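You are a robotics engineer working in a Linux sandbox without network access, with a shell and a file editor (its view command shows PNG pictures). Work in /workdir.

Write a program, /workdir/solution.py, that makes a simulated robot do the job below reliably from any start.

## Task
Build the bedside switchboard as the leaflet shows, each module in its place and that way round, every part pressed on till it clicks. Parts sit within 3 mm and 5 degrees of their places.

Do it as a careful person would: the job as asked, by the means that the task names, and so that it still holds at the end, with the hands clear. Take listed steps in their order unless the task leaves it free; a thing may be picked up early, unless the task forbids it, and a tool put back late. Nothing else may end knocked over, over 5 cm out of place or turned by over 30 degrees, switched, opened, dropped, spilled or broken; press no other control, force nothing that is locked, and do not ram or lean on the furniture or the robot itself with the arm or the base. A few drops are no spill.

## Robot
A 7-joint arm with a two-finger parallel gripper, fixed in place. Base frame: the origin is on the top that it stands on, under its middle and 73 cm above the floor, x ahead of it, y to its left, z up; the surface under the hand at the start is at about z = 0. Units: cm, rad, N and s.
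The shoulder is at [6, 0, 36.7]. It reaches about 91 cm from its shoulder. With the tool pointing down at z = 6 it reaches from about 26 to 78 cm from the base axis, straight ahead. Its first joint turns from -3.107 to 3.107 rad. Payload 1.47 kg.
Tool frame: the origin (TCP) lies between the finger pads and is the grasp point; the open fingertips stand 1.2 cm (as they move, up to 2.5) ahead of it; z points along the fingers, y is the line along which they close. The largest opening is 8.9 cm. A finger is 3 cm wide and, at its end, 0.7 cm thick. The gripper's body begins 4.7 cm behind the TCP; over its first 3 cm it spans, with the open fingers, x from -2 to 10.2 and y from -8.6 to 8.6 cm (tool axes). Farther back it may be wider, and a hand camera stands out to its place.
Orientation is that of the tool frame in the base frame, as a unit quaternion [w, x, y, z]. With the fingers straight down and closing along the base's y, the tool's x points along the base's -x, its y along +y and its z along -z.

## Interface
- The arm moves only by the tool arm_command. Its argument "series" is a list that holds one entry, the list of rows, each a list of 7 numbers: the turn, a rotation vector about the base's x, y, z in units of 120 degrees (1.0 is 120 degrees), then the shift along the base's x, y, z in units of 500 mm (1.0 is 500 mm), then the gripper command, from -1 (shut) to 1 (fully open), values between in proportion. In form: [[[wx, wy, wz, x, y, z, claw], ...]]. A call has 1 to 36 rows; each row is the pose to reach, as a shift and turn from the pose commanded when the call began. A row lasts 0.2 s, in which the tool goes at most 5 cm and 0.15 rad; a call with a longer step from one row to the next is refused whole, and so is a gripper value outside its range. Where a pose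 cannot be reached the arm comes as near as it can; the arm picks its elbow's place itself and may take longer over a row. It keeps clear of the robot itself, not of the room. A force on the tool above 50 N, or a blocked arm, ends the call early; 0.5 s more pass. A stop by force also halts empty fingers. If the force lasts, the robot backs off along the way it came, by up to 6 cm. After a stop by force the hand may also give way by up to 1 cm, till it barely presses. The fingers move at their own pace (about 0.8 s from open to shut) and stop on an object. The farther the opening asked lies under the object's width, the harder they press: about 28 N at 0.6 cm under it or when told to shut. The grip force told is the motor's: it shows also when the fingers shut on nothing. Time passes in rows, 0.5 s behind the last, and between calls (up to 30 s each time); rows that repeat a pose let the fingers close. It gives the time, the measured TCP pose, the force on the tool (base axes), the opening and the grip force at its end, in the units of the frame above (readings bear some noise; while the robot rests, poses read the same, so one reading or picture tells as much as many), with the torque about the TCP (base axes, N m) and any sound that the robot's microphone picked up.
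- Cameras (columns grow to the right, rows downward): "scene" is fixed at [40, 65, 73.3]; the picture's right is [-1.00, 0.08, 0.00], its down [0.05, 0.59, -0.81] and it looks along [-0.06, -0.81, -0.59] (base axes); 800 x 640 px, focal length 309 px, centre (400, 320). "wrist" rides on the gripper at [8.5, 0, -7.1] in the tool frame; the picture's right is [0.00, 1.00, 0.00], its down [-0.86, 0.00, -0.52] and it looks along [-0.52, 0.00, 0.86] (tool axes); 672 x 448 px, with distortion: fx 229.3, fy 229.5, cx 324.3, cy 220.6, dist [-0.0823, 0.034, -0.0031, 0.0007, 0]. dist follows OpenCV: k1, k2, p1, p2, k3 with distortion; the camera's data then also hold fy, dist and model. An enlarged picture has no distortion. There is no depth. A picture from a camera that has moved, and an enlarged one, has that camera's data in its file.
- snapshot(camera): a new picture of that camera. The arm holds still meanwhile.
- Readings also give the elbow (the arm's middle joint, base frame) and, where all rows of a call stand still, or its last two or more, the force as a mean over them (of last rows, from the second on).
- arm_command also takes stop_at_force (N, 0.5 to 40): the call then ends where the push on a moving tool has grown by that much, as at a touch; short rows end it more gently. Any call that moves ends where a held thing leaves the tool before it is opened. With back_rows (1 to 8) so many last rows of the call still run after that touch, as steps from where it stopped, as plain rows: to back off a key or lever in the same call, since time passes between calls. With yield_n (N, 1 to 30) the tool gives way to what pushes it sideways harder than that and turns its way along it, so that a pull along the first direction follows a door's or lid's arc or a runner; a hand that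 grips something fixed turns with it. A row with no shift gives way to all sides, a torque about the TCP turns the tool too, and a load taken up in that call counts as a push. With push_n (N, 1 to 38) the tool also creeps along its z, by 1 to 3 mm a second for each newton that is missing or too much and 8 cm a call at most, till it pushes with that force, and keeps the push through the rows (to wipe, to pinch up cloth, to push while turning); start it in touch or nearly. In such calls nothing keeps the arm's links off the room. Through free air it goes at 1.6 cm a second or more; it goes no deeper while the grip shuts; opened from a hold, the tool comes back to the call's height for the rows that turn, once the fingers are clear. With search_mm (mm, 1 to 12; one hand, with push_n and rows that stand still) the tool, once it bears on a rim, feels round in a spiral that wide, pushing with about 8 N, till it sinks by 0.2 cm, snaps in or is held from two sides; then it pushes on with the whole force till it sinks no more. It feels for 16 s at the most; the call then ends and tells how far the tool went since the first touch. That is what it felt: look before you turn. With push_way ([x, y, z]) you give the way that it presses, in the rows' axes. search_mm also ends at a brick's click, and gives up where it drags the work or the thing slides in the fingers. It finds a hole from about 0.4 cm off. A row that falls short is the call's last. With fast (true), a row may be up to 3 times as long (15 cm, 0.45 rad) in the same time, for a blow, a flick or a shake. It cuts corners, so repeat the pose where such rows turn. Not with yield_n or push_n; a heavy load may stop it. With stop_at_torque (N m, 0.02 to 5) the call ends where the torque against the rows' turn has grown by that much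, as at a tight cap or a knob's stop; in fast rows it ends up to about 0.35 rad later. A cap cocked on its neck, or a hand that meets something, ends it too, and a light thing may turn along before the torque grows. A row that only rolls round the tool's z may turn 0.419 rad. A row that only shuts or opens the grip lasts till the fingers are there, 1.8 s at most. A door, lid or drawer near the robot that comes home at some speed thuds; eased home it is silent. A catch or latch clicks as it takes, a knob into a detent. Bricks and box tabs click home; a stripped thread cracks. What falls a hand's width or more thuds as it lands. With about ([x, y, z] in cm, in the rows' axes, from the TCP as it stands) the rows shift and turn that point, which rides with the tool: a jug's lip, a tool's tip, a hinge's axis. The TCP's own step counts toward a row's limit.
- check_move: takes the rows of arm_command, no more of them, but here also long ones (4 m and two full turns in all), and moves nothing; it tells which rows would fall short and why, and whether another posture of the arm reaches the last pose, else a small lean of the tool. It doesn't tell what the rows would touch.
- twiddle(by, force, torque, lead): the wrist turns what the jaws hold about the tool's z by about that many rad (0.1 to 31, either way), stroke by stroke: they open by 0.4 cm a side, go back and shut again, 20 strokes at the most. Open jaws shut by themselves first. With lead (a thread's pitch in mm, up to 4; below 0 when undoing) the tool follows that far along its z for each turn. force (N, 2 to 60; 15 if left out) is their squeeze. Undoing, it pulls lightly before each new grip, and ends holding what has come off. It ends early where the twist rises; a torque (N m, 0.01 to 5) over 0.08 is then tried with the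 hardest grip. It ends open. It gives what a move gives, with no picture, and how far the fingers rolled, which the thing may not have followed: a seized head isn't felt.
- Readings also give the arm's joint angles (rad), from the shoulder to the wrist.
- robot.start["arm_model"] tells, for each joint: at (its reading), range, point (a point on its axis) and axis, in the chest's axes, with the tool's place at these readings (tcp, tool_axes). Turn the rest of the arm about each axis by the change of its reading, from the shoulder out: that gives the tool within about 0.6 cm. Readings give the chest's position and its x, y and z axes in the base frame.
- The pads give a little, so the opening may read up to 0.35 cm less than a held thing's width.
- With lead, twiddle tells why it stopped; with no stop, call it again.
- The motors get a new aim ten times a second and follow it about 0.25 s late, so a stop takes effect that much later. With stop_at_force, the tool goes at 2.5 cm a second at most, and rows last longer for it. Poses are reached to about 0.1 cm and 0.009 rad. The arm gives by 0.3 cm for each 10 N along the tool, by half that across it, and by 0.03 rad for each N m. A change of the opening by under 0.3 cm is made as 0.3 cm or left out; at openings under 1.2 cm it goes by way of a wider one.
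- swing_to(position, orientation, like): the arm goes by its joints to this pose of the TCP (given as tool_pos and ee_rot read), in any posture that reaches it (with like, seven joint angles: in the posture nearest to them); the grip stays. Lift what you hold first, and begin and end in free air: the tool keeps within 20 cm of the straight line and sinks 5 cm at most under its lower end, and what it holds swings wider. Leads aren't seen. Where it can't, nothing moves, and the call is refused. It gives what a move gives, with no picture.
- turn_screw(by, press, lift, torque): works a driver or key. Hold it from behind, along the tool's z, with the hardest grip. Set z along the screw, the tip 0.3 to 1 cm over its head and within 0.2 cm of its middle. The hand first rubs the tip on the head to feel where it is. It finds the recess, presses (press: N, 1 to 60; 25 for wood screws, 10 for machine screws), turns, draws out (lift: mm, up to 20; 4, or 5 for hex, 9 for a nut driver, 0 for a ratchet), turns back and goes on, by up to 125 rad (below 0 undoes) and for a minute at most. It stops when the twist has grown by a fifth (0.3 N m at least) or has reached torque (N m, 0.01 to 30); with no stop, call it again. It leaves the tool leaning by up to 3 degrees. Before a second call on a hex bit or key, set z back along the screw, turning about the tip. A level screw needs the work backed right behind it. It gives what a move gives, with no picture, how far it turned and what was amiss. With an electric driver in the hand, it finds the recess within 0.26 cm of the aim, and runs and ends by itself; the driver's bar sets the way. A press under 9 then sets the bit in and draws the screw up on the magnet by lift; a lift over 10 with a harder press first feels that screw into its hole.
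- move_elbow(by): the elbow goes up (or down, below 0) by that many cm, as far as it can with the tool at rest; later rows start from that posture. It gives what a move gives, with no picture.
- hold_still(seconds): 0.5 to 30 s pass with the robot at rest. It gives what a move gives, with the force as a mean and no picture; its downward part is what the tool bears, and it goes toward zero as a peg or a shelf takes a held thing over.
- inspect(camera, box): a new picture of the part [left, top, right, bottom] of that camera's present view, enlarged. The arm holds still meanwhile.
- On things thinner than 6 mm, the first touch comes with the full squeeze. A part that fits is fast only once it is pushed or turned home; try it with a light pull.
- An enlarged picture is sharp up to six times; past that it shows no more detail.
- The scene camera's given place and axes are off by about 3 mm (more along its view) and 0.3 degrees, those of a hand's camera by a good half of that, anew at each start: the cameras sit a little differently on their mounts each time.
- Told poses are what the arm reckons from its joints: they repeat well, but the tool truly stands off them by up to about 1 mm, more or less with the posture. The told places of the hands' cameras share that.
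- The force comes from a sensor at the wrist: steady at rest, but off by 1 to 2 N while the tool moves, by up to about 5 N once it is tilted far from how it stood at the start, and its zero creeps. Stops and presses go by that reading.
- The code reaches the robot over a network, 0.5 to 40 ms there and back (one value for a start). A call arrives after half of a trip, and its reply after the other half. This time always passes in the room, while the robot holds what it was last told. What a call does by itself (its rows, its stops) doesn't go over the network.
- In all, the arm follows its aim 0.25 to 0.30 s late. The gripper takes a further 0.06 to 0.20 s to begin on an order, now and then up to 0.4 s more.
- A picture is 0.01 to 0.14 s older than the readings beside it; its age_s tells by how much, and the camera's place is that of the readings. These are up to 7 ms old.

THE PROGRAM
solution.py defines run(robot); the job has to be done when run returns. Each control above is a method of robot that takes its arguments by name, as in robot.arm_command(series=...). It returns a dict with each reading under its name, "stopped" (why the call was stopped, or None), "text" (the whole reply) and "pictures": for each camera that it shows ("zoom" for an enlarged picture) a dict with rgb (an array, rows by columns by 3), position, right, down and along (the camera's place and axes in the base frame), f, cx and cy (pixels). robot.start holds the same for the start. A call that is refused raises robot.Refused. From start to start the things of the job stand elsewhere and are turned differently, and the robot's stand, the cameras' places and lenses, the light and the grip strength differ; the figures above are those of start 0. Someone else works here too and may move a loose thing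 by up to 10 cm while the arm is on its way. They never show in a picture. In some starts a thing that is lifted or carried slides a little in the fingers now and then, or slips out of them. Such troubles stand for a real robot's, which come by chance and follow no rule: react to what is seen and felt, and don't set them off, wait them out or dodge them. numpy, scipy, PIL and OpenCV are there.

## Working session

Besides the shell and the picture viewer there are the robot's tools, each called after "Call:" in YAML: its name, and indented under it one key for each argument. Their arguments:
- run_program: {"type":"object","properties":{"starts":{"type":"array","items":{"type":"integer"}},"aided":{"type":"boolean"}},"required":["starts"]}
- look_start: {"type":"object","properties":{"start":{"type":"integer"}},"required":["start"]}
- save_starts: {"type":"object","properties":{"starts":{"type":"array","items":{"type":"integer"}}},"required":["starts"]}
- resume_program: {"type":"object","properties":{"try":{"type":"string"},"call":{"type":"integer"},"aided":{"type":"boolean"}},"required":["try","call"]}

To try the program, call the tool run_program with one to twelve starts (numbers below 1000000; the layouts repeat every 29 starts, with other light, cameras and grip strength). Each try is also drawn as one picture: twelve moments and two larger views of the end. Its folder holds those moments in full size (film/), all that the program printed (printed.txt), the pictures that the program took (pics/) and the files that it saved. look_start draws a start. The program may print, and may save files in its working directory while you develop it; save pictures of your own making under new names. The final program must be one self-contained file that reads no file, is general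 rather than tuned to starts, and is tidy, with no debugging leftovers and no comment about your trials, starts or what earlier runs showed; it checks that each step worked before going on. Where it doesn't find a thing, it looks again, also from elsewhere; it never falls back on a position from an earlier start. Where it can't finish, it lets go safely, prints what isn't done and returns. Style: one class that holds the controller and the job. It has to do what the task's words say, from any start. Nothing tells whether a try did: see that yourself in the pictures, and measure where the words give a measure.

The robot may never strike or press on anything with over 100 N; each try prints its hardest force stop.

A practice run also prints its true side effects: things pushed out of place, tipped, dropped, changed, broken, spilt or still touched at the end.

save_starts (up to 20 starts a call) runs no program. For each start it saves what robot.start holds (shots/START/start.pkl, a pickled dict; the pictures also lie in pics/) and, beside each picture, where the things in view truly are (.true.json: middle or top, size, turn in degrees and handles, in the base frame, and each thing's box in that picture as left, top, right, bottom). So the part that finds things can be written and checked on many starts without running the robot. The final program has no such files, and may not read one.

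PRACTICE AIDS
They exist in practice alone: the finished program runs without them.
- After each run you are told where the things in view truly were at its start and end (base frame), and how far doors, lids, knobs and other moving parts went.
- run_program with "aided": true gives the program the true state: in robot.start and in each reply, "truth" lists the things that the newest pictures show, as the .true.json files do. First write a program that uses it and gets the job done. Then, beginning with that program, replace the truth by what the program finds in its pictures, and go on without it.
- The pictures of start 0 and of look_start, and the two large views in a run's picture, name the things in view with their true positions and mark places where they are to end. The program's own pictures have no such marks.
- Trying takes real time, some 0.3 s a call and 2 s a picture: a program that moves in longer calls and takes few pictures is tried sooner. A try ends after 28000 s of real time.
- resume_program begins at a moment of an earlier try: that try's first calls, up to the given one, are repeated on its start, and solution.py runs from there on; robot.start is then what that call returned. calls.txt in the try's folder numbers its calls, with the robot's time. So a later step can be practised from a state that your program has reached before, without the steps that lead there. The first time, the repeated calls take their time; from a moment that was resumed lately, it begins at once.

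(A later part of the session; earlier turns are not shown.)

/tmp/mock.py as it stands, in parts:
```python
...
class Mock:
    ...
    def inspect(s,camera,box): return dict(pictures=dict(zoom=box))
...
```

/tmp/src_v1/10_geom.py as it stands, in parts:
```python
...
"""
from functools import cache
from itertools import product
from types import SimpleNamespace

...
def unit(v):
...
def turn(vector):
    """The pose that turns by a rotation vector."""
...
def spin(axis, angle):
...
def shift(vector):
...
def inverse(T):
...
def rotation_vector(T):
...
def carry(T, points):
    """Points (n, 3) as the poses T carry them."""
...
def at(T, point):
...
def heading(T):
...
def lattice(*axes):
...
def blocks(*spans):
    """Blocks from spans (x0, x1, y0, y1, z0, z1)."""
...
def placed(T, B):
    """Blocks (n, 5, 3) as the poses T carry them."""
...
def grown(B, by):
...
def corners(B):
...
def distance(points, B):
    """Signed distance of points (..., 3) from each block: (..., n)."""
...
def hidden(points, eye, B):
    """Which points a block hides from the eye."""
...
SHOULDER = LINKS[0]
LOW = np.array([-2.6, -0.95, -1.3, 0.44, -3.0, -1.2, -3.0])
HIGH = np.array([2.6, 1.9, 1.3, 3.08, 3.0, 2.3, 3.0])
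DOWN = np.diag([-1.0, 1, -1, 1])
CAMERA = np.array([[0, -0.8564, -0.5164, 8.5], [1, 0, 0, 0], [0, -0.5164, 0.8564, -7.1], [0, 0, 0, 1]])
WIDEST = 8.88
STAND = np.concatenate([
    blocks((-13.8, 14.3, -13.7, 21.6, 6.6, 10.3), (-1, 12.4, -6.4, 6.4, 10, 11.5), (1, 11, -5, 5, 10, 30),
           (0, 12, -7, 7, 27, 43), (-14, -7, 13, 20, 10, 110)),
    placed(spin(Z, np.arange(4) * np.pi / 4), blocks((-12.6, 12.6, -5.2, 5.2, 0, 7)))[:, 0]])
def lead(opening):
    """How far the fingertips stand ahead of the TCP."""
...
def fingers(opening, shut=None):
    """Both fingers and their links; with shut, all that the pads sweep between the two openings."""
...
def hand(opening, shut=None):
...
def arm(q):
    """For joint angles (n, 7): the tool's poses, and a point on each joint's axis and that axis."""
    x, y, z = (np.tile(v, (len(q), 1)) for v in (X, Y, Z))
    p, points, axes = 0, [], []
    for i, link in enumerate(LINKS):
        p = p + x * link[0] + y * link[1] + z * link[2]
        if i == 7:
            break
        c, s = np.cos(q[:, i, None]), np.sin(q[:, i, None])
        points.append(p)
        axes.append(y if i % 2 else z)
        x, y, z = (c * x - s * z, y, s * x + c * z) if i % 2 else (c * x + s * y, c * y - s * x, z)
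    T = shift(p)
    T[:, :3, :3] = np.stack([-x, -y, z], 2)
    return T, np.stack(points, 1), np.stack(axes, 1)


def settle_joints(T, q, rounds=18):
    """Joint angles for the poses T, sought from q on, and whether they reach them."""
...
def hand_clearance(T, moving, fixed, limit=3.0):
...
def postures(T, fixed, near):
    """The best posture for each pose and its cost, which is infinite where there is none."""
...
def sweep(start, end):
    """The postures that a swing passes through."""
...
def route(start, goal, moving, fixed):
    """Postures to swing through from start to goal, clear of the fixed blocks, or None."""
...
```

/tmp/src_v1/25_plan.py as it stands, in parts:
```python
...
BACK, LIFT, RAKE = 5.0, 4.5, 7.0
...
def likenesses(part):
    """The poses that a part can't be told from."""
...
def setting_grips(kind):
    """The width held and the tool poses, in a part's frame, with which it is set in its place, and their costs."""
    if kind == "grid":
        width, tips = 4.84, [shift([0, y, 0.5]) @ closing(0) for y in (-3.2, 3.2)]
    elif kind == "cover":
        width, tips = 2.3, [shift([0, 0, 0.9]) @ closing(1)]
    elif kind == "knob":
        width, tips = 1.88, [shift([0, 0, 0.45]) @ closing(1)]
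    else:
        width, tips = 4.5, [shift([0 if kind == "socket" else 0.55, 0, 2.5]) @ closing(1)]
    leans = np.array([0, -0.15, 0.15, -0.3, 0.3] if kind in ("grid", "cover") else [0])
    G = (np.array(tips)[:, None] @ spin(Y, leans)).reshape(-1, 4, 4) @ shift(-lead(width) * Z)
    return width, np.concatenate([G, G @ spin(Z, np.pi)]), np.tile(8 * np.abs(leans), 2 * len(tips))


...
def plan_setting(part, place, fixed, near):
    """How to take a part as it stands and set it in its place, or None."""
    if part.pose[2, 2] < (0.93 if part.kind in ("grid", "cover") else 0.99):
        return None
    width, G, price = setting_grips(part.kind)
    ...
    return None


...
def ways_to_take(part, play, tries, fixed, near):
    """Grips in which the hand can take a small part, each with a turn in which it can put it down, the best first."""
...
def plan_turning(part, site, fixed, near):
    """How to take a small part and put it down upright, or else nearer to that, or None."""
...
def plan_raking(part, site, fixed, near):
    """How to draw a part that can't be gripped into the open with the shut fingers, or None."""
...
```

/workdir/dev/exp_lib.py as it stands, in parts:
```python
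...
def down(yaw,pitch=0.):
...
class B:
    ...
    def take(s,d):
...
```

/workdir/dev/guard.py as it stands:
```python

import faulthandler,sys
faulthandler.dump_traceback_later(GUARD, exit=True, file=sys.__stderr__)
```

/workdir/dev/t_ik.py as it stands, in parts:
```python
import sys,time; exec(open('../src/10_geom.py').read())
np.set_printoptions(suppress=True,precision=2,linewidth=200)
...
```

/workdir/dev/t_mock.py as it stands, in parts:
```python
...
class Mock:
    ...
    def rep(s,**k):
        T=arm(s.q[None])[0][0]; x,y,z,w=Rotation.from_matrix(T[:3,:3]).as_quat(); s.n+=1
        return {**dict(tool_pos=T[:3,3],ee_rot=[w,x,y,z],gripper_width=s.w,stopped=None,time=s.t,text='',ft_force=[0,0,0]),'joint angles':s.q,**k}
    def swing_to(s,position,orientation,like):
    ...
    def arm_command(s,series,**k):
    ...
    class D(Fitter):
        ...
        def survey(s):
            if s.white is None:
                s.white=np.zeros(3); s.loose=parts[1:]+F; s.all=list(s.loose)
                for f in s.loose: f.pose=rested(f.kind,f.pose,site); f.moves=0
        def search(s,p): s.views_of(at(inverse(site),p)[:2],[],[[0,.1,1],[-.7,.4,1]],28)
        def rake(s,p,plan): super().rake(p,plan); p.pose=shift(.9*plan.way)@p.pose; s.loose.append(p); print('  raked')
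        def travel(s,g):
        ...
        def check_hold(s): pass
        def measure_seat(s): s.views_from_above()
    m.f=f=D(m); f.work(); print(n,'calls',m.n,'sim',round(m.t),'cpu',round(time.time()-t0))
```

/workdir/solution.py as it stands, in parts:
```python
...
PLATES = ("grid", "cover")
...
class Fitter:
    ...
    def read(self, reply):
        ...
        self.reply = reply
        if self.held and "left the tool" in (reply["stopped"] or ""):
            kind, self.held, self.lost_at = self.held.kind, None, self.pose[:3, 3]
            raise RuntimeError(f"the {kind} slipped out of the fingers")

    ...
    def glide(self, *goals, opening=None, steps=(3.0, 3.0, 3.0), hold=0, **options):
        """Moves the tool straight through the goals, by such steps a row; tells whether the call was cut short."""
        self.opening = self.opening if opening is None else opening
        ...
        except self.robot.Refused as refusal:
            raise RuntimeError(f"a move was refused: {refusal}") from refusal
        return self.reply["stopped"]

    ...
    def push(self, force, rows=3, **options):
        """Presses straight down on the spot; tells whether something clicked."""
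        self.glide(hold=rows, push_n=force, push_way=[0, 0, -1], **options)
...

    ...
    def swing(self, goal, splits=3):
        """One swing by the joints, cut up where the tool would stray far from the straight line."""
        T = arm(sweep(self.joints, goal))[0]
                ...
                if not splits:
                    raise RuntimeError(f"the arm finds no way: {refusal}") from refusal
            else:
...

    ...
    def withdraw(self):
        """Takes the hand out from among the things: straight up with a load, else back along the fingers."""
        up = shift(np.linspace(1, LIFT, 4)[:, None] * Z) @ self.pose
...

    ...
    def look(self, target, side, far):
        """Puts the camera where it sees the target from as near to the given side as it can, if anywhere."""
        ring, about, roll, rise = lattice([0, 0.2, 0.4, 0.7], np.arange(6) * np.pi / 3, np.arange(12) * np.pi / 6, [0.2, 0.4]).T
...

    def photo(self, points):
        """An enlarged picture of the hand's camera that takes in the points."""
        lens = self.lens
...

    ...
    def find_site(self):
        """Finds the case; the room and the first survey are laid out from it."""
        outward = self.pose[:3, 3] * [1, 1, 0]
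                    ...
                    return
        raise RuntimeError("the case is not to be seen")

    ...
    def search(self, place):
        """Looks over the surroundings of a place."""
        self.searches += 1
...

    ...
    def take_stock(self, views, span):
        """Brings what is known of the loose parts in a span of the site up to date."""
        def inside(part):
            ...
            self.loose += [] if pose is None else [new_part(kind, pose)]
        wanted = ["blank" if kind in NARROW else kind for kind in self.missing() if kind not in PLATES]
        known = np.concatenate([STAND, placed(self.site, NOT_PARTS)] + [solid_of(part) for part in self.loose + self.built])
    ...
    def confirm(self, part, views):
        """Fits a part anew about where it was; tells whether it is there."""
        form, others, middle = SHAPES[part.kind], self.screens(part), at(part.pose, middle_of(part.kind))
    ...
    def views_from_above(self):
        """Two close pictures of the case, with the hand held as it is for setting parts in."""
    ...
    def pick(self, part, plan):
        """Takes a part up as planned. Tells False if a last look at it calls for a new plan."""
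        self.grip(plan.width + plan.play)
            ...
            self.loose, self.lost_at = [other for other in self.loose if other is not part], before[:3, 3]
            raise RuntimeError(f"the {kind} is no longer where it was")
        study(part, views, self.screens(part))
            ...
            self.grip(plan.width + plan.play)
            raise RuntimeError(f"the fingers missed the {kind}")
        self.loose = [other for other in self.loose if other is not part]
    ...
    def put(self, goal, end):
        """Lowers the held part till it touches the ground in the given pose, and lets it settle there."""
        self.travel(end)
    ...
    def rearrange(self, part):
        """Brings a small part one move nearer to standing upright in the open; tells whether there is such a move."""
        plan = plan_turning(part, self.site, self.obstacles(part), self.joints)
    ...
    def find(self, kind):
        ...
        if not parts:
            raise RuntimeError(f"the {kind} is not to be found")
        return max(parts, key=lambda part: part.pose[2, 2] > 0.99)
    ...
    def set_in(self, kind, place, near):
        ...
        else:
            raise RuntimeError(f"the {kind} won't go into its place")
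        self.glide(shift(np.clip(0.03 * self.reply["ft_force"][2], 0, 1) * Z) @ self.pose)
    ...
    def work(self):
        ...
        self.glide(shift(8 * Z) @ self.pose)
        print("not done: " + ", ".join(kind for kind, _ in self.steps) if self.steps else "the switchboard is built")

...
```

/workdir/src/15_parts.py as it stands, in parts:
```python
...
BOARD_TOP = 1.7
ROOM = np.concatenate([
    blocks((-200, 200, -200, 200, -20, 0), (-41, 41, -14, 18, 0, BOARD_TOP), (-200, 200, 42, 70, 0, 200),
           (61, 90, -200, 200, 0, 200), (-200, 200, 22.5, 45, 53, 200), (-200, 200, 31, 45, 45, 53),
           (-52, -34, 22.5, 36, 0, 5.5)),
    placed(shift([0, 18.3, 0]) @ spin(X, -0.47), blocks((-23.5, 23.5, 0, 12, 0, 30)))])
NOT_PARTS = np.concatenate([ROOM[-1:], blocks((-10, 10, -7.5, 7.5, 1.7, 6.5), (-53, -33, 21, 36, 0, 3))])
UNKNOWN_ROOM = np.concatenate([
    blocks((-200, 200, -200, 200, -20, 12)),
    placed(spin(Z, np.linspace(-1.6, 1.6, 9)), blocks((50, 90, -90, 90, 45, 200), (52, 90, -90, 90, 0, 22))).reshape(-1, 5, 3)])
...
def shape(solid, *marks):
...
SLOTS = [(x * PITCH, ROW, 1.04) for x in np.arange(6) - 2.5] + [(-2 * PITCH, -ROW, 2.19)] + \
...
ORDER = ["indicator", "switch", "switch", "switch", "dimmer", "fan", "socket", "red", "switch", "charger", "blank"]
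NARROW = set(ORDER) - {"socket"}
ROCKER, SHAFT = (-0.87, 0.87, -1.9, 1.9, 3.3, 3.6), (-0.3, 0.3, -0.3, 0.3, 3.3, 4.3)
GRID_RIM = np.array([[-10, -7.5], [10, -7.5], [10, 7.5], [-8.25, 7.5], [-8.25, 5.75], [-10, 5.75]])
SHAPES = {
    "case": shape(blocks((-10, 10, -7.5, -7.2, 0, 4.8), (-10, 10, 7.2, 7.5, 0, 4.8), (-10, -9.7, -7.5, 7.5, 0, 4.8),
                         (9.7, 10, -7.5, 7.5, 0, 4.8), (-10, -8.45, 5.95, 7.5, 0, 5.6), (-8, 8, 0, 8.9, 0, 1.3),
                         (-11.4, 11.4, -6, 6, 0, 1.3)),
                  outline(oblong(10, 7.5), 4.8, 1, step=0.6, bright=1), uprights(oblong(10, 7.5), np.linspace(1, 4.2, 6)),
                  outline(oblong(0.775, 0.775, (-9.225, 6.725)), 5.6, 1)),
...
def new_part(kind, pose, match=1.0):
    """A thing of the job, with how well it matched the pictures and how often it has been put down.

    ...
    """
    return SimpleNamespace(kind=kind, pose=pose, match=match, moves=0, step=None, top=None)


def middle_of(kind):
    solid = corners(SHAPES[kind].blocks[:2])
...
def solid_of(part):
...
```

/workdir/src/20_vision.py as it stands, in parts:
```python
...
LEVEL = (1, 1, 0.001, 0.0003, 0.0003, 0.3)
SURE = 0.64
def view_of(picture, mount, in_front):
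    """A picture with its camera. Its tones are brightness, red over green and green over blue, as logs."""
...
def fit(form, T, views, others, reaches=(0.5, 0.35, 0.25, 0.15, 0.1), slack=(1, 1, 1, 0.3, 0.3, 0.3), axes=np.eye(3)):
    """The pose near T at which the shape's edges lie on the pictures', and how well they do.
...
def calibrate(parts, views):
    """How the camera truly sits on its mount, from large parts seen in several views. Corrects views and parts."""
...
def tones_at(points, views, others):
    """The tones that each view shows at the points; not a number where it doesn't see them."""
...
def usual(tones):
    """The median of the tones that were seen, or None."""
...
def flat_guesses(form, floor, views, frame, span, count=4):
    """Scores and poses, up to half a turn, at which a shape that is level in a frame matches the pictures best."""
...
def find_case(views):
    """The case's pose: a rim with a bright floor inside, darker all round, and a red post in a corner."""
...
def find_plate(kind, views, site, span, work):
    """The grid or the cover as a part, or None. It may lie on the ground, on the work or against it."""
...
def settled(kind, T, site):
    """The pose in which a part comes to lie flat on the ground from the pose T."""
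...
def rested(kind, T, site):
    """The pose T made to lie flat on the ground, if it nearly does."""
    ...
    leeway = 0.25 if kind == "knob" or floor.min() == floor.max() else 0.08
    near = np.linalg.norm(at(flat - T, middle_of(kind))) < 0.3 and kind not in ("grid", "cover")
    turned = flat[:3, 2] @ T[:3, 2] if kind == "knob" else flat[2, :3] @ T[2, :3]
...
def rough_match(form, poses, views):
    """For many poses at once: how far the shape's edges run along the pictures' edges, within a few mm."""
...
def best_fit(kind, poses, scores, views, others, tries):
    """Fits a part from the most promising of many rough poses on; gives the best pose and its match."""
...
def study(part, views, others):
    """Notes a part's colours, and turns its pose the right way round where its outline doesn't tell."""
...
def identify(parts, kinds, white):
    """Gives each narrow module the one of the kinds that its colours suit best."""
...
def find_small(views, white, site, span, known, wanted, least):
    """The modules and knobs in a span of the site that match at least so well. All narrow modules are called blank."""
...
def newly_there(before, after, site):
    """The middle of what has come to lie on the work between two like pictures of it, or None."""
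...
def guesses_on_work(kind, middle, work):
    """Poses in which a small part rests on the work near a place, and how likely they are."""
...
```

```bash
cd /workdir; cat > src/30_robot.py <<'EOF'


# ---------------------------------------------------------------------------------- the job

STEPS_OF_LEAFLET = [("grid", (0, 0, 0)), *[(kind, (x, y, -0.8)) for kind, (x, y, _) in zip(ORDER, SLOTS)],
                    ("cover", (0, 0, 0.8)), *[("knob", (x, y, 2.6)) for x, y, _ in SLOTS[4:6]]]
WHOLE = (-54, 54, -28, 27)


def lies_in(part, place):
    """Whether a part lies in this place and only wants pressing."""
    off = inverse(place) @ likenesses(part)
    return part.tries < 2 and ((np.linalg.norm(off[:, :2, 3], axis=1) < 0.25) & (off[:, 2, 3] < 1.0)
                               & (np.linalg.norm(rotation_vector(off), axis=1) < (0.2 if part.kind == "knob" else 0.08))).any()


class Fitter:
    """Drives the arm and builds the switchboard. Whatever fails raises RuntimeError, and is then tried afresh."""

    def __init__(self, robot):
        self.robot = robot
        self.lens = robot.start["pictures"]["wrist"]
        self.mount = np.eye(4)
        self.room = UNKNOWN_ROOM
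        self.shunned = blocks()
        self.site = self.seat = self.white = self.overview = self.lost_at = None
        self.held = self.hold = self.taken_from = None
        self.loose, self.built, self.steps = [], [], list(STEPS_OF_LEAFLET)
        self.clicks = self.searches = self.surveys = self.checked = 0
        self.opening = WIDEST
        self.read(robot.start)

    # ---- moving

    def read(self, reply):
        w, x, y, z = reply["ee_rot"]
        self.pose = shift(reply["tool_pos"]) @ turn(Rotation.from_quat([x, y, z, w]).as_rotvec())
        self.joints = np.array(reply["joint angles"])
        self.width = reply["gripper_width"]
        self.reply = reply
        self.clicks += any(sound in reply.get("text", "").partition("heard:")[2] for sound in ("snap", "click"))
        if self.held and ("left the tool" in (reply["stopped"] or "") or reply["gripper_force"] < 3):
            kind, self.held, self.lost_at = self.held.kind, None, self.pose[:3, 3]
            raise RuntimeError(f"the {kind} slipped out of the fingers")

    def obstacles(self, but=None):
        return np.concatenate([self.room] + [solid_of(part) for part in self.loose + self.built if part is not but])

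    def work_so_far(self):
        return np.concatenate([solid_of(part) for part in self.built])

    def carried(self):
        return np.concatenate([hand(self.width)] + ([placed(self.hold, SHAPES[self.held.kind].blocks)] if self.held else []))

    def glide(self, *goals, opening=None, steps=(3.0, 3.0, 3.0), hold=0, **options):
        """Moves the tool straight through the goals, by such steps a row; tells whether the call was cut short."""
        self.opening = self.opening if opening is None else opening
        path = [self.pose]
        for goal, step in zip(goals, steps):
            start = path[-1]
            way, twist = (goal - start)[:3, 3], rotation_vector(goal @ inverse(start))
            count = int(max(np.linalg.norm(way) / step, np.linalg.norm(twist) / 0.12)) + 1
            for share in np.arange(1, count + 1) / count:
                path.append(turn(share * twist) @ start)
                path[-1][:3, 3] = start[:3, 3] + share * way
        path = np.array(path[1:] + path[-1:] * hold)
        claw = np.full((len(path), 1), np.clip(2 * self.opening / WIDEST - 1, -1, 1))
        rows = np.hstack([rotation_vector(path @ inverse(self.pose)) / np.radians(120), (path - self.pose)[:, :3, 3] / 50, claw])
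        try:
            self.read(self.robot.arm_command(series=[rows.tolist()], **options))
        except self.robot.Refused as refusal:
            raise RuntimeError(f"a move was refused: {refusal}") from refusal
        return self.reply["stopped"]

    def grip(self, opening):
        if abs(opening - self.opening) > 0.1 or abs(opening - self.width) > 0.3:
            self.glide(self.pose, opening=opening)

    def push(self, force, rows, **options):
        """Presses straight down on the spot; tells whether something clicked."""
        before = self.clicks
        self.glide(hold=rows, push_n=force, push_way=[0, 0, -1], **options)
        return self.clicks > before

    def swing(self, goal, splits=3):
        """One swing by the joints, cut up where the tool would stray far from the straight line."""
        T = arm(sweep(self.joints, goal))[0]
        path = T[:, :3, 3]
        strays = np.linalg.norm(path - np.linspace(path[0], path[-1], len(path)), axis=1).max() > 17
        sinks = path[:, 2].min() < path[[0, -1], 2].min() - 4
        if not (splits and (strays or sinks)):
            x, y, z, w = Rotation.from_matrix(T[-1, :3, :3]).as_quat().tolist()
            try:
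                self.read(self.robot.swing_to(position=path[-1].tolist(), orientation=[w, x, y, z], like=goal.tolist()))
            except self.robot.Refused as refusal:
                if not splits:
                    raise RuntimeError(f"the arm finds no way: {refusal}") from refusal
            else:
                if self.reply["stopped"]:
                    raise RuntimeError(self.reply["stopped"])
                return
        self.swing((self.joints + goal) / 2, splits - 1)
        self.swing(goal, splits - 1)

    def travel(self, goal):
        stops = route(self.joints, goal, self.carried(), self.obstacles())
        if stops is None:
            raise RuntimeError("there is no clear way")
        for stop in stops:
            self.swing(stop)

    def hover(self, T, near):
        q, reached = settle_joints(T[None], near[None])
        if not reached[0]:
            raise RuntimeError("the work is out of reach")
        self.travel(q[0])

    def withdraw(self):
        """Takes the hand out from among the things: straight up with a load, else back along the fingers."""
        up = shift(np.linspace(1, LIFT, 4)[:, None] * Z) @ self.pose
        if self.held and hand_clearance(up, hand(self.width), self.obstacles()).min() > 0.2:
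            self.glide(up[-1], steps=[1.2])
        else:
            first = shift((0.8 if self.held else 0.1) * Z) @ self.pose
            self.glide(first, first @ shift(-BACK * Z), steps=[1.2, 1.7])

    # ---- looking

    def look(self, target, side, far):
        """Puts the camera where it sees the target from as near to the given side as it can, if anywhere."""
        ring, about, roll, rise = lattice([0, 0.2, 0.4, 0.7], np.arange(6) * np.pi / 3, np.arange(12) * np.pi / 6, [0.2, 0.4]).T
        keep = (ring > 0) | (about == 0)
        facing = turn(np.arccos(unit(side)[2]) * unit(np.cross(Z, side))) @ spin(Z, about) @ spin(X, ring)
        camera = shift(target) @ facing @ shift(far * Z) @ DOWN @ spin(Z, roll) @ spin(X, -rise)
        T, fixed = camera @ inverse(CAMERA), self.obstacles()
        keep &= (facing[:, 2, 2] > 0.55) & ~hidden(camera[:, :3, 3], target + Z, STAND)
        keep[keep] = hand_clearance(T[keep], self.carried(), fixed) > 2.5
        q, cost = postures(T[keep], fixed, self.joints)
        cost += (5 * ring + rise)[keep]
        for best in np.argsort(cost)[:5]:
            if np.isfinite(cost[best]) and route(self.joints, q[best], self.carried(), fixed) is not None:
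                self.travel(q[best])
                return True
        return False

    def photo(self, points):
        """An enlarged picture of the hand's camera that takes in the points."""
        lens = self.lens
        rays = carry(inverse(self.pose @ CAMERA), points)
        flat = np.clip(rays[:, :2] / np.maximum(rays[:, 2:], 1), -1.8, 1.8)
        square = np.minimum((flat ** 2).sum(1, keepdims=True), 2)
        pixels = flat * (1 + lens["dist"][0] * square + lens["dist"][1] * square ** 2) * lens["f"] + [lens["cx"], lens["cy"]]
        height, width = lens["rgb"].shape[:2]
        low = np.clip(pixels.min(0), 0, [width - 40, height - 110])
        high = np.clip(pixels.max(0), low + 30, [width, height - 70])
        picture = self.robot.inspect(camera="wrist", box=[int(v) for v in (*low, *high)])["pictures"]["zoom"]
        return view_of(picture, self.mount, placed(self.pose, hand(self.width)[:-2]))

    def screens(self, but=None):
        return grown(np.concatenate([STAND, self.obstacles(but)]), -0.12)

    def find_site(self):
        """Finds the case; the room and the first survey are laid out from it."""
        outward = self.pose[:3, 3] * [1, 1, 0]
        self.glide(shift(-unit(outward) * max(0, np.linalg.norm(outward) - 36)) @ self.pose)
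        views = []
        for x, y in ((38, -4), (35, -30), (35, 25), (42, -15), (42, 10), (28, -40), (28, 40)):
            if self.look(np.array([x, y, 2]), np.array([-0.1, 0, 1]), 46):
                views.append(self.photo(lattice([x - 23, x + 27], [y - 45, y + 45], [2])))
                pose = find_case(views[-1:]) if len(views) < 4 else find_case(views)
                if pose is not None:
                    self.built = [new_part("case", pose)]
                    self.lay_out(pose)
                    return
        raise RuntimeError("the case is not to be seen")

    def lay_out(self, case):
        self.site = shift(case[:3, 3] * [1, 1, 0]) @ spin(Z, heading(case))
        self.room = placed(self.site, ROOM)
        self.seat = self.site @ shift((BOARD_TOP + 4.2) * Z)

    def views_of(self, middle, tiles, far, height=2):
        """Pictures of tiles (x0, x1, y0, y1) of the site from four sides, taken well above whatever lies there."""
        sides = carry(spin(Z, 0.6 * np.sin(2 * self.searches)), [[0, 0.1, 1], [-0.7, 0.35, 1], [0, -0.7, 1], [0.7, 0.35, 1]])
        views, room = [], self.room
        self.room = np.concatenate([room, placed(self.site, blocks((-60, 60, -35, 30, 0, min(9, self.pose[2, 3] - 4))))])
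        try:
            for side in sides:
                if self.look(at(self.site, [*middle, height]), self.site[:3, :3] @ side, far):
                    views += [self.photo(carry(self.site, lattice(tile[:2], tile[2:], [height]))) for tile in tiles]
        finally:
            self.room = room
        return views

    def survey(self):
        """Looks the whole table over, and more closely at what it isn't sure of."""
        views = [view for x in (0, -34, 34) for view in self.views_of((x, 2), [(x - 18, x + 18, -25, 2), (x - 18, x + 18, 1, 27)], 37)]
        if self.white is None:
            case = self.built[0]
            case.pose = fit(SHAPES["case"], case.pose, views, blocks())[0]
            self.lay_out(case.pose)
            plates = [find_plate(kind, views, self.site, WHOLE, solid_of(case)) for kind in PLATES]
            self.loose = [plate for plate in plates if plate]
            self.mount = calibrate([case] + self.loose, views)
            self.lay_out(case.pose)
            self.white = usual(tones_at(carry(self.site, lattice([-6, -3, 0, 3, 6], [-3, 0, 3], [2])), views, blocks()))
        self.take_stock(views, WHOLE, 0.5)
        self.surveys += 1
        for part in self.loose if self.surveys < 4 else []:
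            if part.match < 0.6 and part.kind not in PLATES:
                self.forget(part)
                self.search(part.pose[:3, 3], 9)

    def search(self, place, reach):
        """Looks over the surroundings of a place."""
        x, y, _ = at(inverse(self.site), place)
        span = (x - reach, x + reach, y - reach, y + reach)
        self.take_stock(self.views_of((x, y), [span], max(2 * reach, 26)), span, 0.57)

    def search_work(self):
        """Looks whether a small part has fallen onto the work."""
        posture, before = self.overview
        middle = newly_there(before, self.view_from_above(posture), self.site)
        if middle is None or any(self.over_work(part) for part in self.loose):
            return
        x, y, z = at(inverse(self.site), middle)
        self.room, room = np.concatenate([self.room, placed(self.site, blocks((-10, 10, -8, 8, 0, 12)))]), self.room
        try:
            views = self.views_of((x, y), [(x - 6, x + 6, y - 6, y + 6)], 24, z)
        finally:
            self.room = room
        self.searches += 1
        work, best = self.work_so_far(), new_part(None, None, 0.5)
        for kind in sorted(set(self.wanted())):
            poses, scores = guesses_on_work(kind, middle, work)
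            places = [self.seat @ shift(spot) for other, spot in self.steps if look_of(other) == kind]
            sunk = (shift(np.array([0.2, 0.7, 1.3, 2])[:, None, None] * Z) @ places).reshape(-1, 4, 4)
            T, match = best_fit(kind, np.concatenate([poses, sunk]), np.concatenate([scores, np.zeros(len(sunk))]), views, grown(work, -0.15), 10)
            best = new_part(kind, T, match) if match > best.match else best
        if best.kind:
            self.loose.append(best)
            study(best, views, self.screens(best))
            self.name_modules()

    def account_for_parts(self):
        """Looks for a part that has fallen or gone from its place: on the work, nearby, and then everywhere."""
        if self.lost_at is None:
            return
        plate_lost = set(PLATES) & set(self.missing())
        if self.wanted() and len(self.built) > 1:
            self.search_work()
        if self.missing():
            self.search(self.lost_at, 22 if plate_lost else 14)
        self.lost_at = None
        if self.missing():
            self.survey()

    def missing(self):
        kinds = [kind for kind, _ in self.steps]
        for part in self.loose:
            kinds.remove(part.kind)
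        return kinds

    def wanted(self):
        return [look_of(kind) for kind in self.missing() if kind not in PLATES]

    def forget(self, part):
        self.loose = [other for other in self.loose if other is not part]

    def lose(self, part):
        self.forget(part)
        self.lost_at = part.pose[:3, 3]

    def over_work(self, part):
        x, y, z = at(inverse(self.site) @ part.pose, middle_of(part.kind))
        return abs(x) < 11 and abs(y) < 8.5 and z > 5

    def take_stock(self, views, span, least):
        """Brings what is known of the loose parts in a span of the site up to date."""
        def inside(part):
            x, y, _ = at(inverse(self.site), part.pose[:3, 3])
            return span[0] + 1 < x < span[1] - 1 and span[2] + 1 < y < span[3] - 1

        self.searches += 1
        self.loose = [part for part in self.loose if not inside(part) or self.confirm(part, views)]
        for kind in sorted(set(PLATES) & set(self.missing())):
            plate = find_plate(kind, views, self.site, span, self.work_so_far())
            self.loose += [plate] if plate else []
        known = np.concatenate([STAND, placed(self.site, NOT_PARTS)] + [solid_of(part) for part in self.loose + self.built])
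        found = find_small(views, self.white, self.site, span, known, self.wanted(), least) if self.wanted() else []
        self.loose += found
        seen = [part for part in self.loose if inside(part) or any(part is new for new in found)]
        for part in seen:
            study(part, views, self.screens(part))
        self.name_modules()
        for part in seen:
            part.pose = rested(part.kind, part.pose, self.site)

    def name_modules(self):
        parts = [part for part in self.loose + [self.held] if part and part.kind in NARROW]
        identify(parts, [kind for kind, _ in self.steps if kind in NARROW], self.white)

    def confirm(self, part, views):
        """Fits a part anew about where it was; tells whether it is there."""
        form, others, middle = SHAPES[part.kind], self.screens(part), at(part.pose, middle_of(part.kind))
        T, match = fit(form, part.pose, views, others, slack=LEVEL)
        if match < SURE and part.kind not in PLATES:
            x, y, yaw = lattice(*[np.arange(-5, 6) * 0.3] * 2, np.arange(-3, 4) * 0.17).T
            poses = shift(middle + np.column_stack([x, y, 0 * x])) @ spin(Z, yaw) @ shift(-middle) @ part.pose
            other = fit(form, poses[rough_match(form, poses, views).argmax()], views, others, slack=LEVEL)
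            T, match = other if other[1] > match + 0.05 else (T, match)
        part.match = match
        if match > 0.45:
            part.pose = T @ spin(Z, -heading(inverse(part.pose) @ T)) if part.kind == "knob" else T
        return match > 0.45

    def view_from_above(self, posture):
        self.grip(WIDEST)
        self.travel(posture)
        return self.photo(carry(self.site, lattice([-11, 11], [-8.5, 8.5], [7.5])))

    def check_work(self):
        """Measures where the work stands now: from one side, and from the other too if it has moved or a plate is next."""
        q, cost = postures(self.site @ shift(21 * Z) @ DOWN @ spin(Z, np.array([0, np.pi])), self.obstacles(), self.joints)
        base = [part for part in self.built if part.kind in ("case",) + PLATES][-1]
        form, views, T, match = SHAPES[base.kind], [], None, 0
        others = grown(np.concatenate([blocks()] + [solid_of(part) for part in self.built[2:] if base.kind == "grid"]), 0.15)
        thorough = base is self.built[-1] or self.steps[0][0] in PLATES
        for best in np.argsort(cost)[:np.isfinite(cost).sum()]:
            views.append(self.view_from_above(q[best]))
            self.overview = q[best], views[-1]
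            T, match = fit(form, base.pose, views, others, (0.4, 0.3, 0.2, 0.15, 0.1, 0.1), LEVEL)
            if not thorough and match > 0.5 and np.abs(carry(T - base.pose, corners(form.blocks))).max() < 0.17:
                return
        if match < 0.4:
            guess = flat_guesses(form, base.pose[2, 3], views, self.site, (-12, 12, -12, 12), 1)[0][1]
            T, match = fit(form, guess @ spin(Z, np.pi * (guess[:3, 0] @ self.site[:3, 0] < 0)), views, others, slack=LEVEL)
        if match < 0.4:
            raise RuntimeError("the work is not to be made out")
        change = T @ inverse(base.pose)
        self.seat = change @ self.seat
        for part in self.built:
            part.pose = change @ part.pose

    # ---- handling

    def shun(self, T):
        """Keeps the next plans away from a tool pose that has failed."""
        self.shunned = np.concatenate([self.shunned, placed(T, blocks((-0.5, 0.5, -0.5, 0.5, -16, -15)))])

    def in_the_way(self, part):
        return np.concatenate([self.obstacles(part), self.shunned])

    def pick(self, part, plan):
        """Takes a part up as planned. Tells False if a last look at it calls for a new plan."""
        self.grip(plan.width + plan.play)
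        try:
            self.travel(plan.start)
        except RuntimeError:
            self.shun(plan.pose @ plan.grip)
            raise
        kind, before = part.kind, part.pose
        views = [self.photo(corners(grown(solid_of(part), 1.8)))]
        if not self.confirm(part, views):
            self.lose(part)
            raise RuntimeError(f"the {kind} is no longer where it was")
        study(part, views, self.screens(part))
        self.name_modules()
        change = inverse(before) @ part.pose
        if part.kind != kind or np.linalg.norm(change[:3, 3]) > 0.7 or np.linalg.norm(rotation_vector(change)) > 0.15:
            return False
        pose = part.pose @ inverse(before) @ plan.pose
        T = pose @ plan.grip
        self.glide(T @ shift(-0.75 * BACK * Z), T, stop_at_force=6)
        arrived = np.linalg.norm((self.pose - T)[:3, 3]) < 0.4
        if arrived:
            self.glide(self.pose, opening=plan.width - 0.8)
        if not (arrived and -0.55 < self.width - plan.width < 0.6):
            self.lose(part)
            self.shun(T)
            self.grip(plan.width + plan.play)
            self.withdraw()
            raise RuntimeError(f"the fingers missed the {kind}" if arrived else f"the fingers met something by the {kind}")
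        self.forget(part)
        self.held, self.hold, self.taken_from = part, inverse(self.pose) @ pose, (pose, plan.start)
        self.withdraw()
        return True

    def let_go(self, play):
        part, self.held = self.held, None
        part.pose = self.pose @ self.hold
        self.loose.append(part)
        self.glide(self.pose, opening=min(self.width + play, WIDEST))
        return part

    def put(self, goal, end):
        """Lowers the held part till it touches the ground in the given pose, and lets it settle there."""
        self.travel(end)
        T = goal @ inverse(self.hold)
        self.glide(shift(1.5 * Z) @ T, shift(0.5 * Z) @ T, shift(-0.35 * Z) @ T, steps=(1, 1, 0.17), stop_at_force=3)
        part = self.let_go(1.2)
        part.pose = goal if self.over_work(part) else settled(part.kind, part.pose, self.site)
        part.moves += 1
        self.withdraw()

    def rake(self, part, plan):
        self.grip(0)
        self.travel(plan.start)
        part.pose = shift(0.8 * plan.way) @ part.pose
        self.lose(part)
        if not self.glide(plan.begin, stop_at_force=6):
            self.glide(shift(plan.way) @ plan.begin, steps=[0.35], stop_at_force=8)
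        self.withdraw()

    def rearrange(self, part):
        """Brings a small part one move nearer to standing upright in the open; tells whether there is such a move."""
        plan = plan_turning(part, self.site, self.in_the_way(part), self.joints)
        if plan:
            if self.pick(part, plan):
                self.put(plan.goal, plan.end)
            return True
        plan = plan_raking(part, self.site, self.in_the_way(part), self.joints)
        if plan:
            self.rake(part, plan)
        return plan is not None

    def free(self, part):
        """Moves a part, or else one of its neighbours, so that it becomes easier to take."""
        near = [other for other in self.loose if other is not part and distance(other.pose[:3, 3], solid_of(part)).min() < 12]
        near.sort(key=lambda other: np.linalg.norm((other.pose - part.pose)[:3, 3]))
        if not any(self.rearrange(other) for other in [part] + near if other.kind not in PLATES):
            self.shunned = blocks()
            self.lose(part)
            raise RuntimeError(f"the {part.kind} can't be reached")

    def make_room(self):
        """Moves the small parts that the growing switchboard would shut in."""
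        later = np.concatenate([self.room, placed(self.site, blocks((-10.5, 10.5, -8, 8, 0, 8.7)))])
        for part in self.loose:
            if part.kind not in PLATES and not part.moves and distance(part.pose[:3, 3], later[-1:])[0] < 9:
                if not ways_to_take(part, 0.8, 5, later, self.joints):
                    self.rearrange(part)

    def next_part(self, kind):
        """The loose part to deal with next: one that lies on the work, else the one of the kind that is nearest to ready."""
        self.account_for_parts()
        if all(part.kind != kind for part in self.loose):
            if len(self.built) > 1:
                self.search_work()
            if all(part.kind != kind for part in self.loose):
                self.survey()
        parts = [part for part in self.loose if part.kind == kind or self.over_work(part)]
        if not parts:
            raise RuntimeError(f"the {kind} is not to be found")
        return max(parts, key=lambda part: (self.over_work(part), part.pose[2, 2] > 0.99, part.moves))

    # ---- building

    def check_hold(self):
        """Looks at the held part, in case it has slid in the fingers or is not what it seemed."""
        part, T = self.held, self.pose @ self.hold
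        form, give = SHAPES[part.kind], 0.03 if part.kind == "knob" else 0.3
        views = [self.photo(corners(grown(placed(T, form.blocks), 0.8)))]
        slid, turned = [fit(form, T, views, blocks(), (0.6, 0.45, 0.3, 0.2, 0.15, 0.1), slack, self.pose[:3, :3]) for slack in
                        ((give / 3, 0.05, give, 0.002, 0.01, 0.002), (0.4, 0.05, 0.4, 0.002, 0.2, 0.002))]
        part.pose = (turned if turned[1] > slid[1] + (0.22 if part.kind == "knob" else 0.12) else slid)[0]
        self.hold = inverse(self.pose) @ part.pose
        if part.kind in NARROW:
            part.step = None
            study(part, views, blocks())
            self.name_modules()

    def height_over(self, place):
        return (self.pose @ self.hold - place)[2, 3]

    def set_in(self, place, near):
        """Sets the held part in its place and pushes it home as far as the fingers can; tells whether it clicked."""
        kind, before = self.held.kind, self.clicks
        rise, depth = (5.0, 0.0) if kind in PLATES else (2.8, 0.3) if kind == "knob" else (5.5, 0.9)
        self.hover(shift(rise * Z) @ place @ inverse(self.hold), near)
        for attempt in range(3):
            self.check_hold()
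            if self.held.kind != kind:
                raise RuntimeError(f"what seemed the {kind} is the {self.held.kind}")
            T = place @ inverse(self.hold)
            self.glide(shift((rise - 0.5) * Z) @ T, shift((depth + 1.5) * Z) @ T, shift(depth * Z) @ T, steps=(1, 1, 0.25), stop_at_force=4)
            for _ in range(3):
                if kind != "cover" and self.clicks == before and self.height_over(place) > depth + 0.35:
                    self.push(8, 3, search_mm=4 + attempt)
            entered = self.height_over(place) < (1.6 if kind == "cover" else depth + 0.45)
            for force in (25, 34):
                if kind not in PLATES and self.clicks == before and (entered or kind == "knob"):
                    self.push(force, 6, yield_n=2)
            if entered or self.clicks > before:
                return self.clicks > before
            self.glide(shift(0.8 * Z) @ self.pose, shift(rise * Z) @ T, steps=(0.4, 1))
        raise RuntimeError(f"the {kind} won't go into its place")

    def press_home(self, part, place):
        """Presses on a part with the shut fingers, in its middle and then round about, till it clicks."""
        if part.kind in PLATES:
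            spots = [(0, 0), (-8.6, 0), (8.6, 0), (0, -6.8), (0, 6.8), (0, 0)]
        else:
            spots = [(0.5, y) for y in ((0,) if part.kind == "knob" else (0, -1.5, 1.5, 0))]
        top, before = corners(SHAPES[part.kind].blocks)[:, 2].max(), self.clicks
        part.tries += 1
        self.grip(0)
        for x, y in spots:
            T = shift(at(place, [x, y, top]) + lead(0) * Z) @ spin(Z, heading(place)) @ DOWN @ spin(Z, np.array([0, np.pi]))
            q, cost = postures(T, self.obstacles(), self.joints)
            T = T[cost.argmin()]
            self.hover(shift(3 * Z) @ T, q[cost.argmin()])
            self.glide(shift(1.2 * Z) @ T, T, steps=(1, 0.25), stop_at_force=5)
            if self.clicks == before:
                self.push(36, 8, yield_n=2)
            excess = (self.pose - T)[2, 3]
            self.glide(shift(4 * Z) @ self.pose)
            if self.clicks > before:
                return
        if excess > 0.1:
            part.pose = shift(excess * Z) @ place
            raise RuntimeError(f"the {part.kind} won't click home")
        print(f"the {part.kind} is down in its place, but was not heard to click")

    def do_step(self):
        """Does the next step of the leaflet."""
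        kind, spot = self.steps[0]
        if self.checked < len(self.built):
            self.check_work()
            self.checked = len(self.built)
        if kind == "grid":
            self.make_room()
        place = self.seat @ shift(spot)
        for _ in range(9):
            part, clicked = self.next_part(kind), False
            if part.kind == kind and lies_in(part, place):
                break
            plan = plan_setting(part, place, self.in_the_way(part), self.joints) if part.kind == kind else None
            if not plan:
                self.free(part)
            elif self.pick(part, plan):
                clicked = self.set_in(place, plan.end)
                self.glide(shift(np.clip(0.03 * self.reply["ft_force"][2], 0, 1) * Z) @ self.pose)
                self.let_go(0.8)
                self.glide(shift(3 * Z) @ self.pose)
                break
        else:
            raise RuntimeError(f"the {kind} won't come to hand")
        if not clicked:
            self.press_home(part, place)
        self.forget(part)
        self.built.append(new_part(kind, place))
        self.steps.pop(0)
        self.shunned = blocks()

    def recover(self):
        """Puts back what is held, and takes the hand clear."""
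        if self.held:
            self.put(*self.taken_from)
        elif hand_clearance(self.pose, hand(self.width), self.obstacles())[0] < 1.2:
            self.withdraw()

    def finish(self):
        """Leaves the hand empty and clear of everything."""
        with suppress(RuntimeError):
            self.recover()
        with suppress(RuntimeError):
            if self.held:
                self.glide(shift(-self.pose[2, 3] * Z) @ self.pose, steps=[1.5], stop_at_force=4)
                self.let_go(1.2)
                self.withdraw()
            self.glide(shift(max(0, 22 - self.pose[2, 3]) * Z) @ self.pose, stop_at_force=8)

    def work(self):
        failures = 0
        for _ in range(100):
            if not self.steps or failures > 9:
                break
            try:
                if failures:
                    self.recover()
                if self.site is None:
                    self.find_site()
                if not self.surveys:
                    self.survey()
                self.do_step()
                failures = 0
            except RuntimeError as trouble:
                print(trouble)
                failures += 1
        self.finish()
        print("not done: " + ", ".join(kind for kind, _ in self.steps) if self.steps else "the switchboard is built")


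def run(robot):
    Fitter(robot).work()
EOF
python3 - <<'EOF'
def sub(path,*pairs):
    s=open(path).read()
    for a,b in pairs:
        assert s.count(a)==1,(path,s.count(a),a[:60]); s=s.replace(a,b)
    open(path,'w').write(s)
sub('src/10_geom.py',('from functools import cache\nfrom itertools import product\n','from contextlib import suppress\nfrom functools import cache\n'),
 ('0.44, -3.0, -1.2, -3.0]','0.44, -2.4, -1.2, -3.0]'),('3.08, 3.0, 2.3, 3.0]','3.08, 2.4, 2.3, 3.0]'))
sub('src/15_parts.py',('NARROW = set(ORDER) - {"socket"}\n','NARROW, PLATES = set(ORDER) - {"socket"}, ("grid", "cover")\n'),
 ('with how well it matched the pictures and how often it has been put down.','with how well it matched the pictures, and how often it has been put down and pressed.'),
 ('moves=0, step','moves=0, tries=0, step'),
 ('def middle_of(kind):','''def look_of(kind):
    """The kind whose outline a part is sought by."""
    return "blank" if kind in NARROW else kind


def middle_of(kind):'''))
sub('src/20_vision.py',('kind not in ("grid", "cover")','kind not in PLATES'))
sub('src/25_plan.py',('(0.93 if part.kind in ("grid", "cover") else 0.99)','(0.7 if part.kind in PLATES else 0.99)'),('if kind in ("grid", "cover") else [0]','if kind in PLATES else [0]'))
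sub('dev/t_mock.py',("stopped=None,time","gripper_force=20,stopped=None,time"),
 ("if s.white is None:\n                s.white","s.surveys+=1\n            if s.white is None:\n                s.white"),
 ("f.moves=0","f.moves=f.tries=0"),
 ("def search(s,p): s.views_of(at(inverse(site),p)[:2],[],[[0,.1,1],[-.7,.4,1]],28)","def search(s,p,r): s.views_of(at(inverse(site),p)[:2],[],28)\n        def search_work(s): pass\n        def lose(s,p): s.lost_at=p.pose[:3,3]"),
 ("super().rake(p,plan); p.pose=shift(.9*plan.way)@p.pose; s.loose.append(p); print","super().rake(p,plan); print"),
 ("def measure_seat(s): s.views_from_above()","def check_work(s):\n            q,c=postures(s.site@shift(21*Z)@DOWN@spin(Z,np.array([0,np.pi])),s.obstacles(),s.joints); s.view_from_above(q[c.argmin()])\n            if np.isfinite(c).sum()<2: print('   one view only')"))
EOF
grep -n "product" src/*.py; cd dev; (timeout 550 python3 t_mock.py 0 3 4 5 7 8 > /tmp/m1.txt 2>&1 &) ; timeout 550 python3 t_mock.py 9 10 12 13 16 19 2>&1 | cut -c1-200; sleep 5; cut -c1-200 /tmp/m1.txt
```

```text
  raked
the switchboard is built
9 calls 367 sim 532 cpu 20
the switchboard is built
10 calls 406 sim 594 cpu 19
the switchboard is built
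12 calls 416 sim 601 cpu 20
the switchboard is built
13 calls 387 sim 571 cpu 20
the switchboard is built
16 calls 405 sim 585 cpu 19
the switchboard is built
19 calls 414 sim 603 cpu 19
the switchboard is built
0 calls 389 sim 577 cpu 18
the work is out of reach
the work is out of reach
the work is out of reach
the work is out of reach
the work is out of reach
the work is out of reach
the work is out of reach
the work is out of reach
the work is out of reach
the work is out of reach
not done: switch, charger, blank, cover, knob, knob
3 calls 334 sim 479 cpu 13
the switchboard is built
4 calls 365 sim 541 cpu 16
the switchboard is built
5 calls 377 sim 544 cpu 16
the switchboard is built
7 calls 394 sim 586 cpu 20
the switchboard is built
8 calls 354 sim 514 cpu 16
```

```bash
cd /workdir; ls; ls src dev; wc -l src/*.py dev/*.py; cat dev/build.sh
```

```text
dev
pics
runs
shots
solution.py
src
start0
summ.py
dev:
base0.py
big.pkl
build.sh
collect_tail.py
exp_head.py
exp_lib.py
guard.py
kin0.py
lib.py
log_tail.py
look0.py
m1.py
m2.py
m3.py
meas.py
mont.py
small.pkl
t.py
t_big.py
t_hold.py
t_hold2.py
t_hold3.py
t_id.py
t_ik.py
t_k.py
t_mock.py
t_nw.py
t_plan.py
t_small.py
v1.py
v2.py
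v3.py
v4.py
v5.py
world.pkl
x_press.py
x_swing.py

src:
10_geom.py
15_parts.py
20_vision.py
25_plan.py
30_robot.py
   340 src/10_geom.py
   102 src/15_parts.py
   492 src/20_vision.py
   211 src/25_plan.py
   596 src/30_robot.py
    48 dev/base0.py
    52 dev/collect_tail.py
   116 dev/exp_head.py
   109 dev/exp_lib.py
     3 dev/guard.py
    27 dev/kin0.py
    38 dev/lib.py
    57 dev/log_tail.py
    17 dev/look0.py
    25 dev/m1.py
    37 dev/m2.py
    16 dev/m3.py
    54 dev/meas.py
    10 dev/mont.py
    16 dev/t.py
    18 dev/t_big.py
    17 dev/t_hold.py
    14 dev/t_hold2.py
    13 dev/t_hold3.py
    19 dev/t_id.py
    14 dev/t_ik.py
    21 dev/t_k.py
    49 dev/t_mock.py
     8 dev/t_nw.py
    29 dev/t_plan.py
    17 dev/t_small.py
     8 dev/v1.py
    11 dev/v2.py
    11 dev/v3.py
     6 dev/v4.py
    11 dev/v5.py
    20 dev/x_press.py
    24 dev/x_swing.py
  2676 total
#!/bin/bash
# build.sh [guard_seconds tail.py ...] : concatenates src/*.py (and, for practice, a wall-clock guard and tails) into solution.py
cd /workdir; cat src/[0-9]*.py > solution.py
if [ $# -gt 0 ]; then sed "s/GUARD/$1/" dev/guard.py >> solution.py; shift; [ $# -gt 0 ] && cat "$@" >> solution.py; fi
python3 -c "import ast;ast.parse(open('solution.py').read())"; wc -l solution.py; grep -n "^\s*while " solution.py
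```

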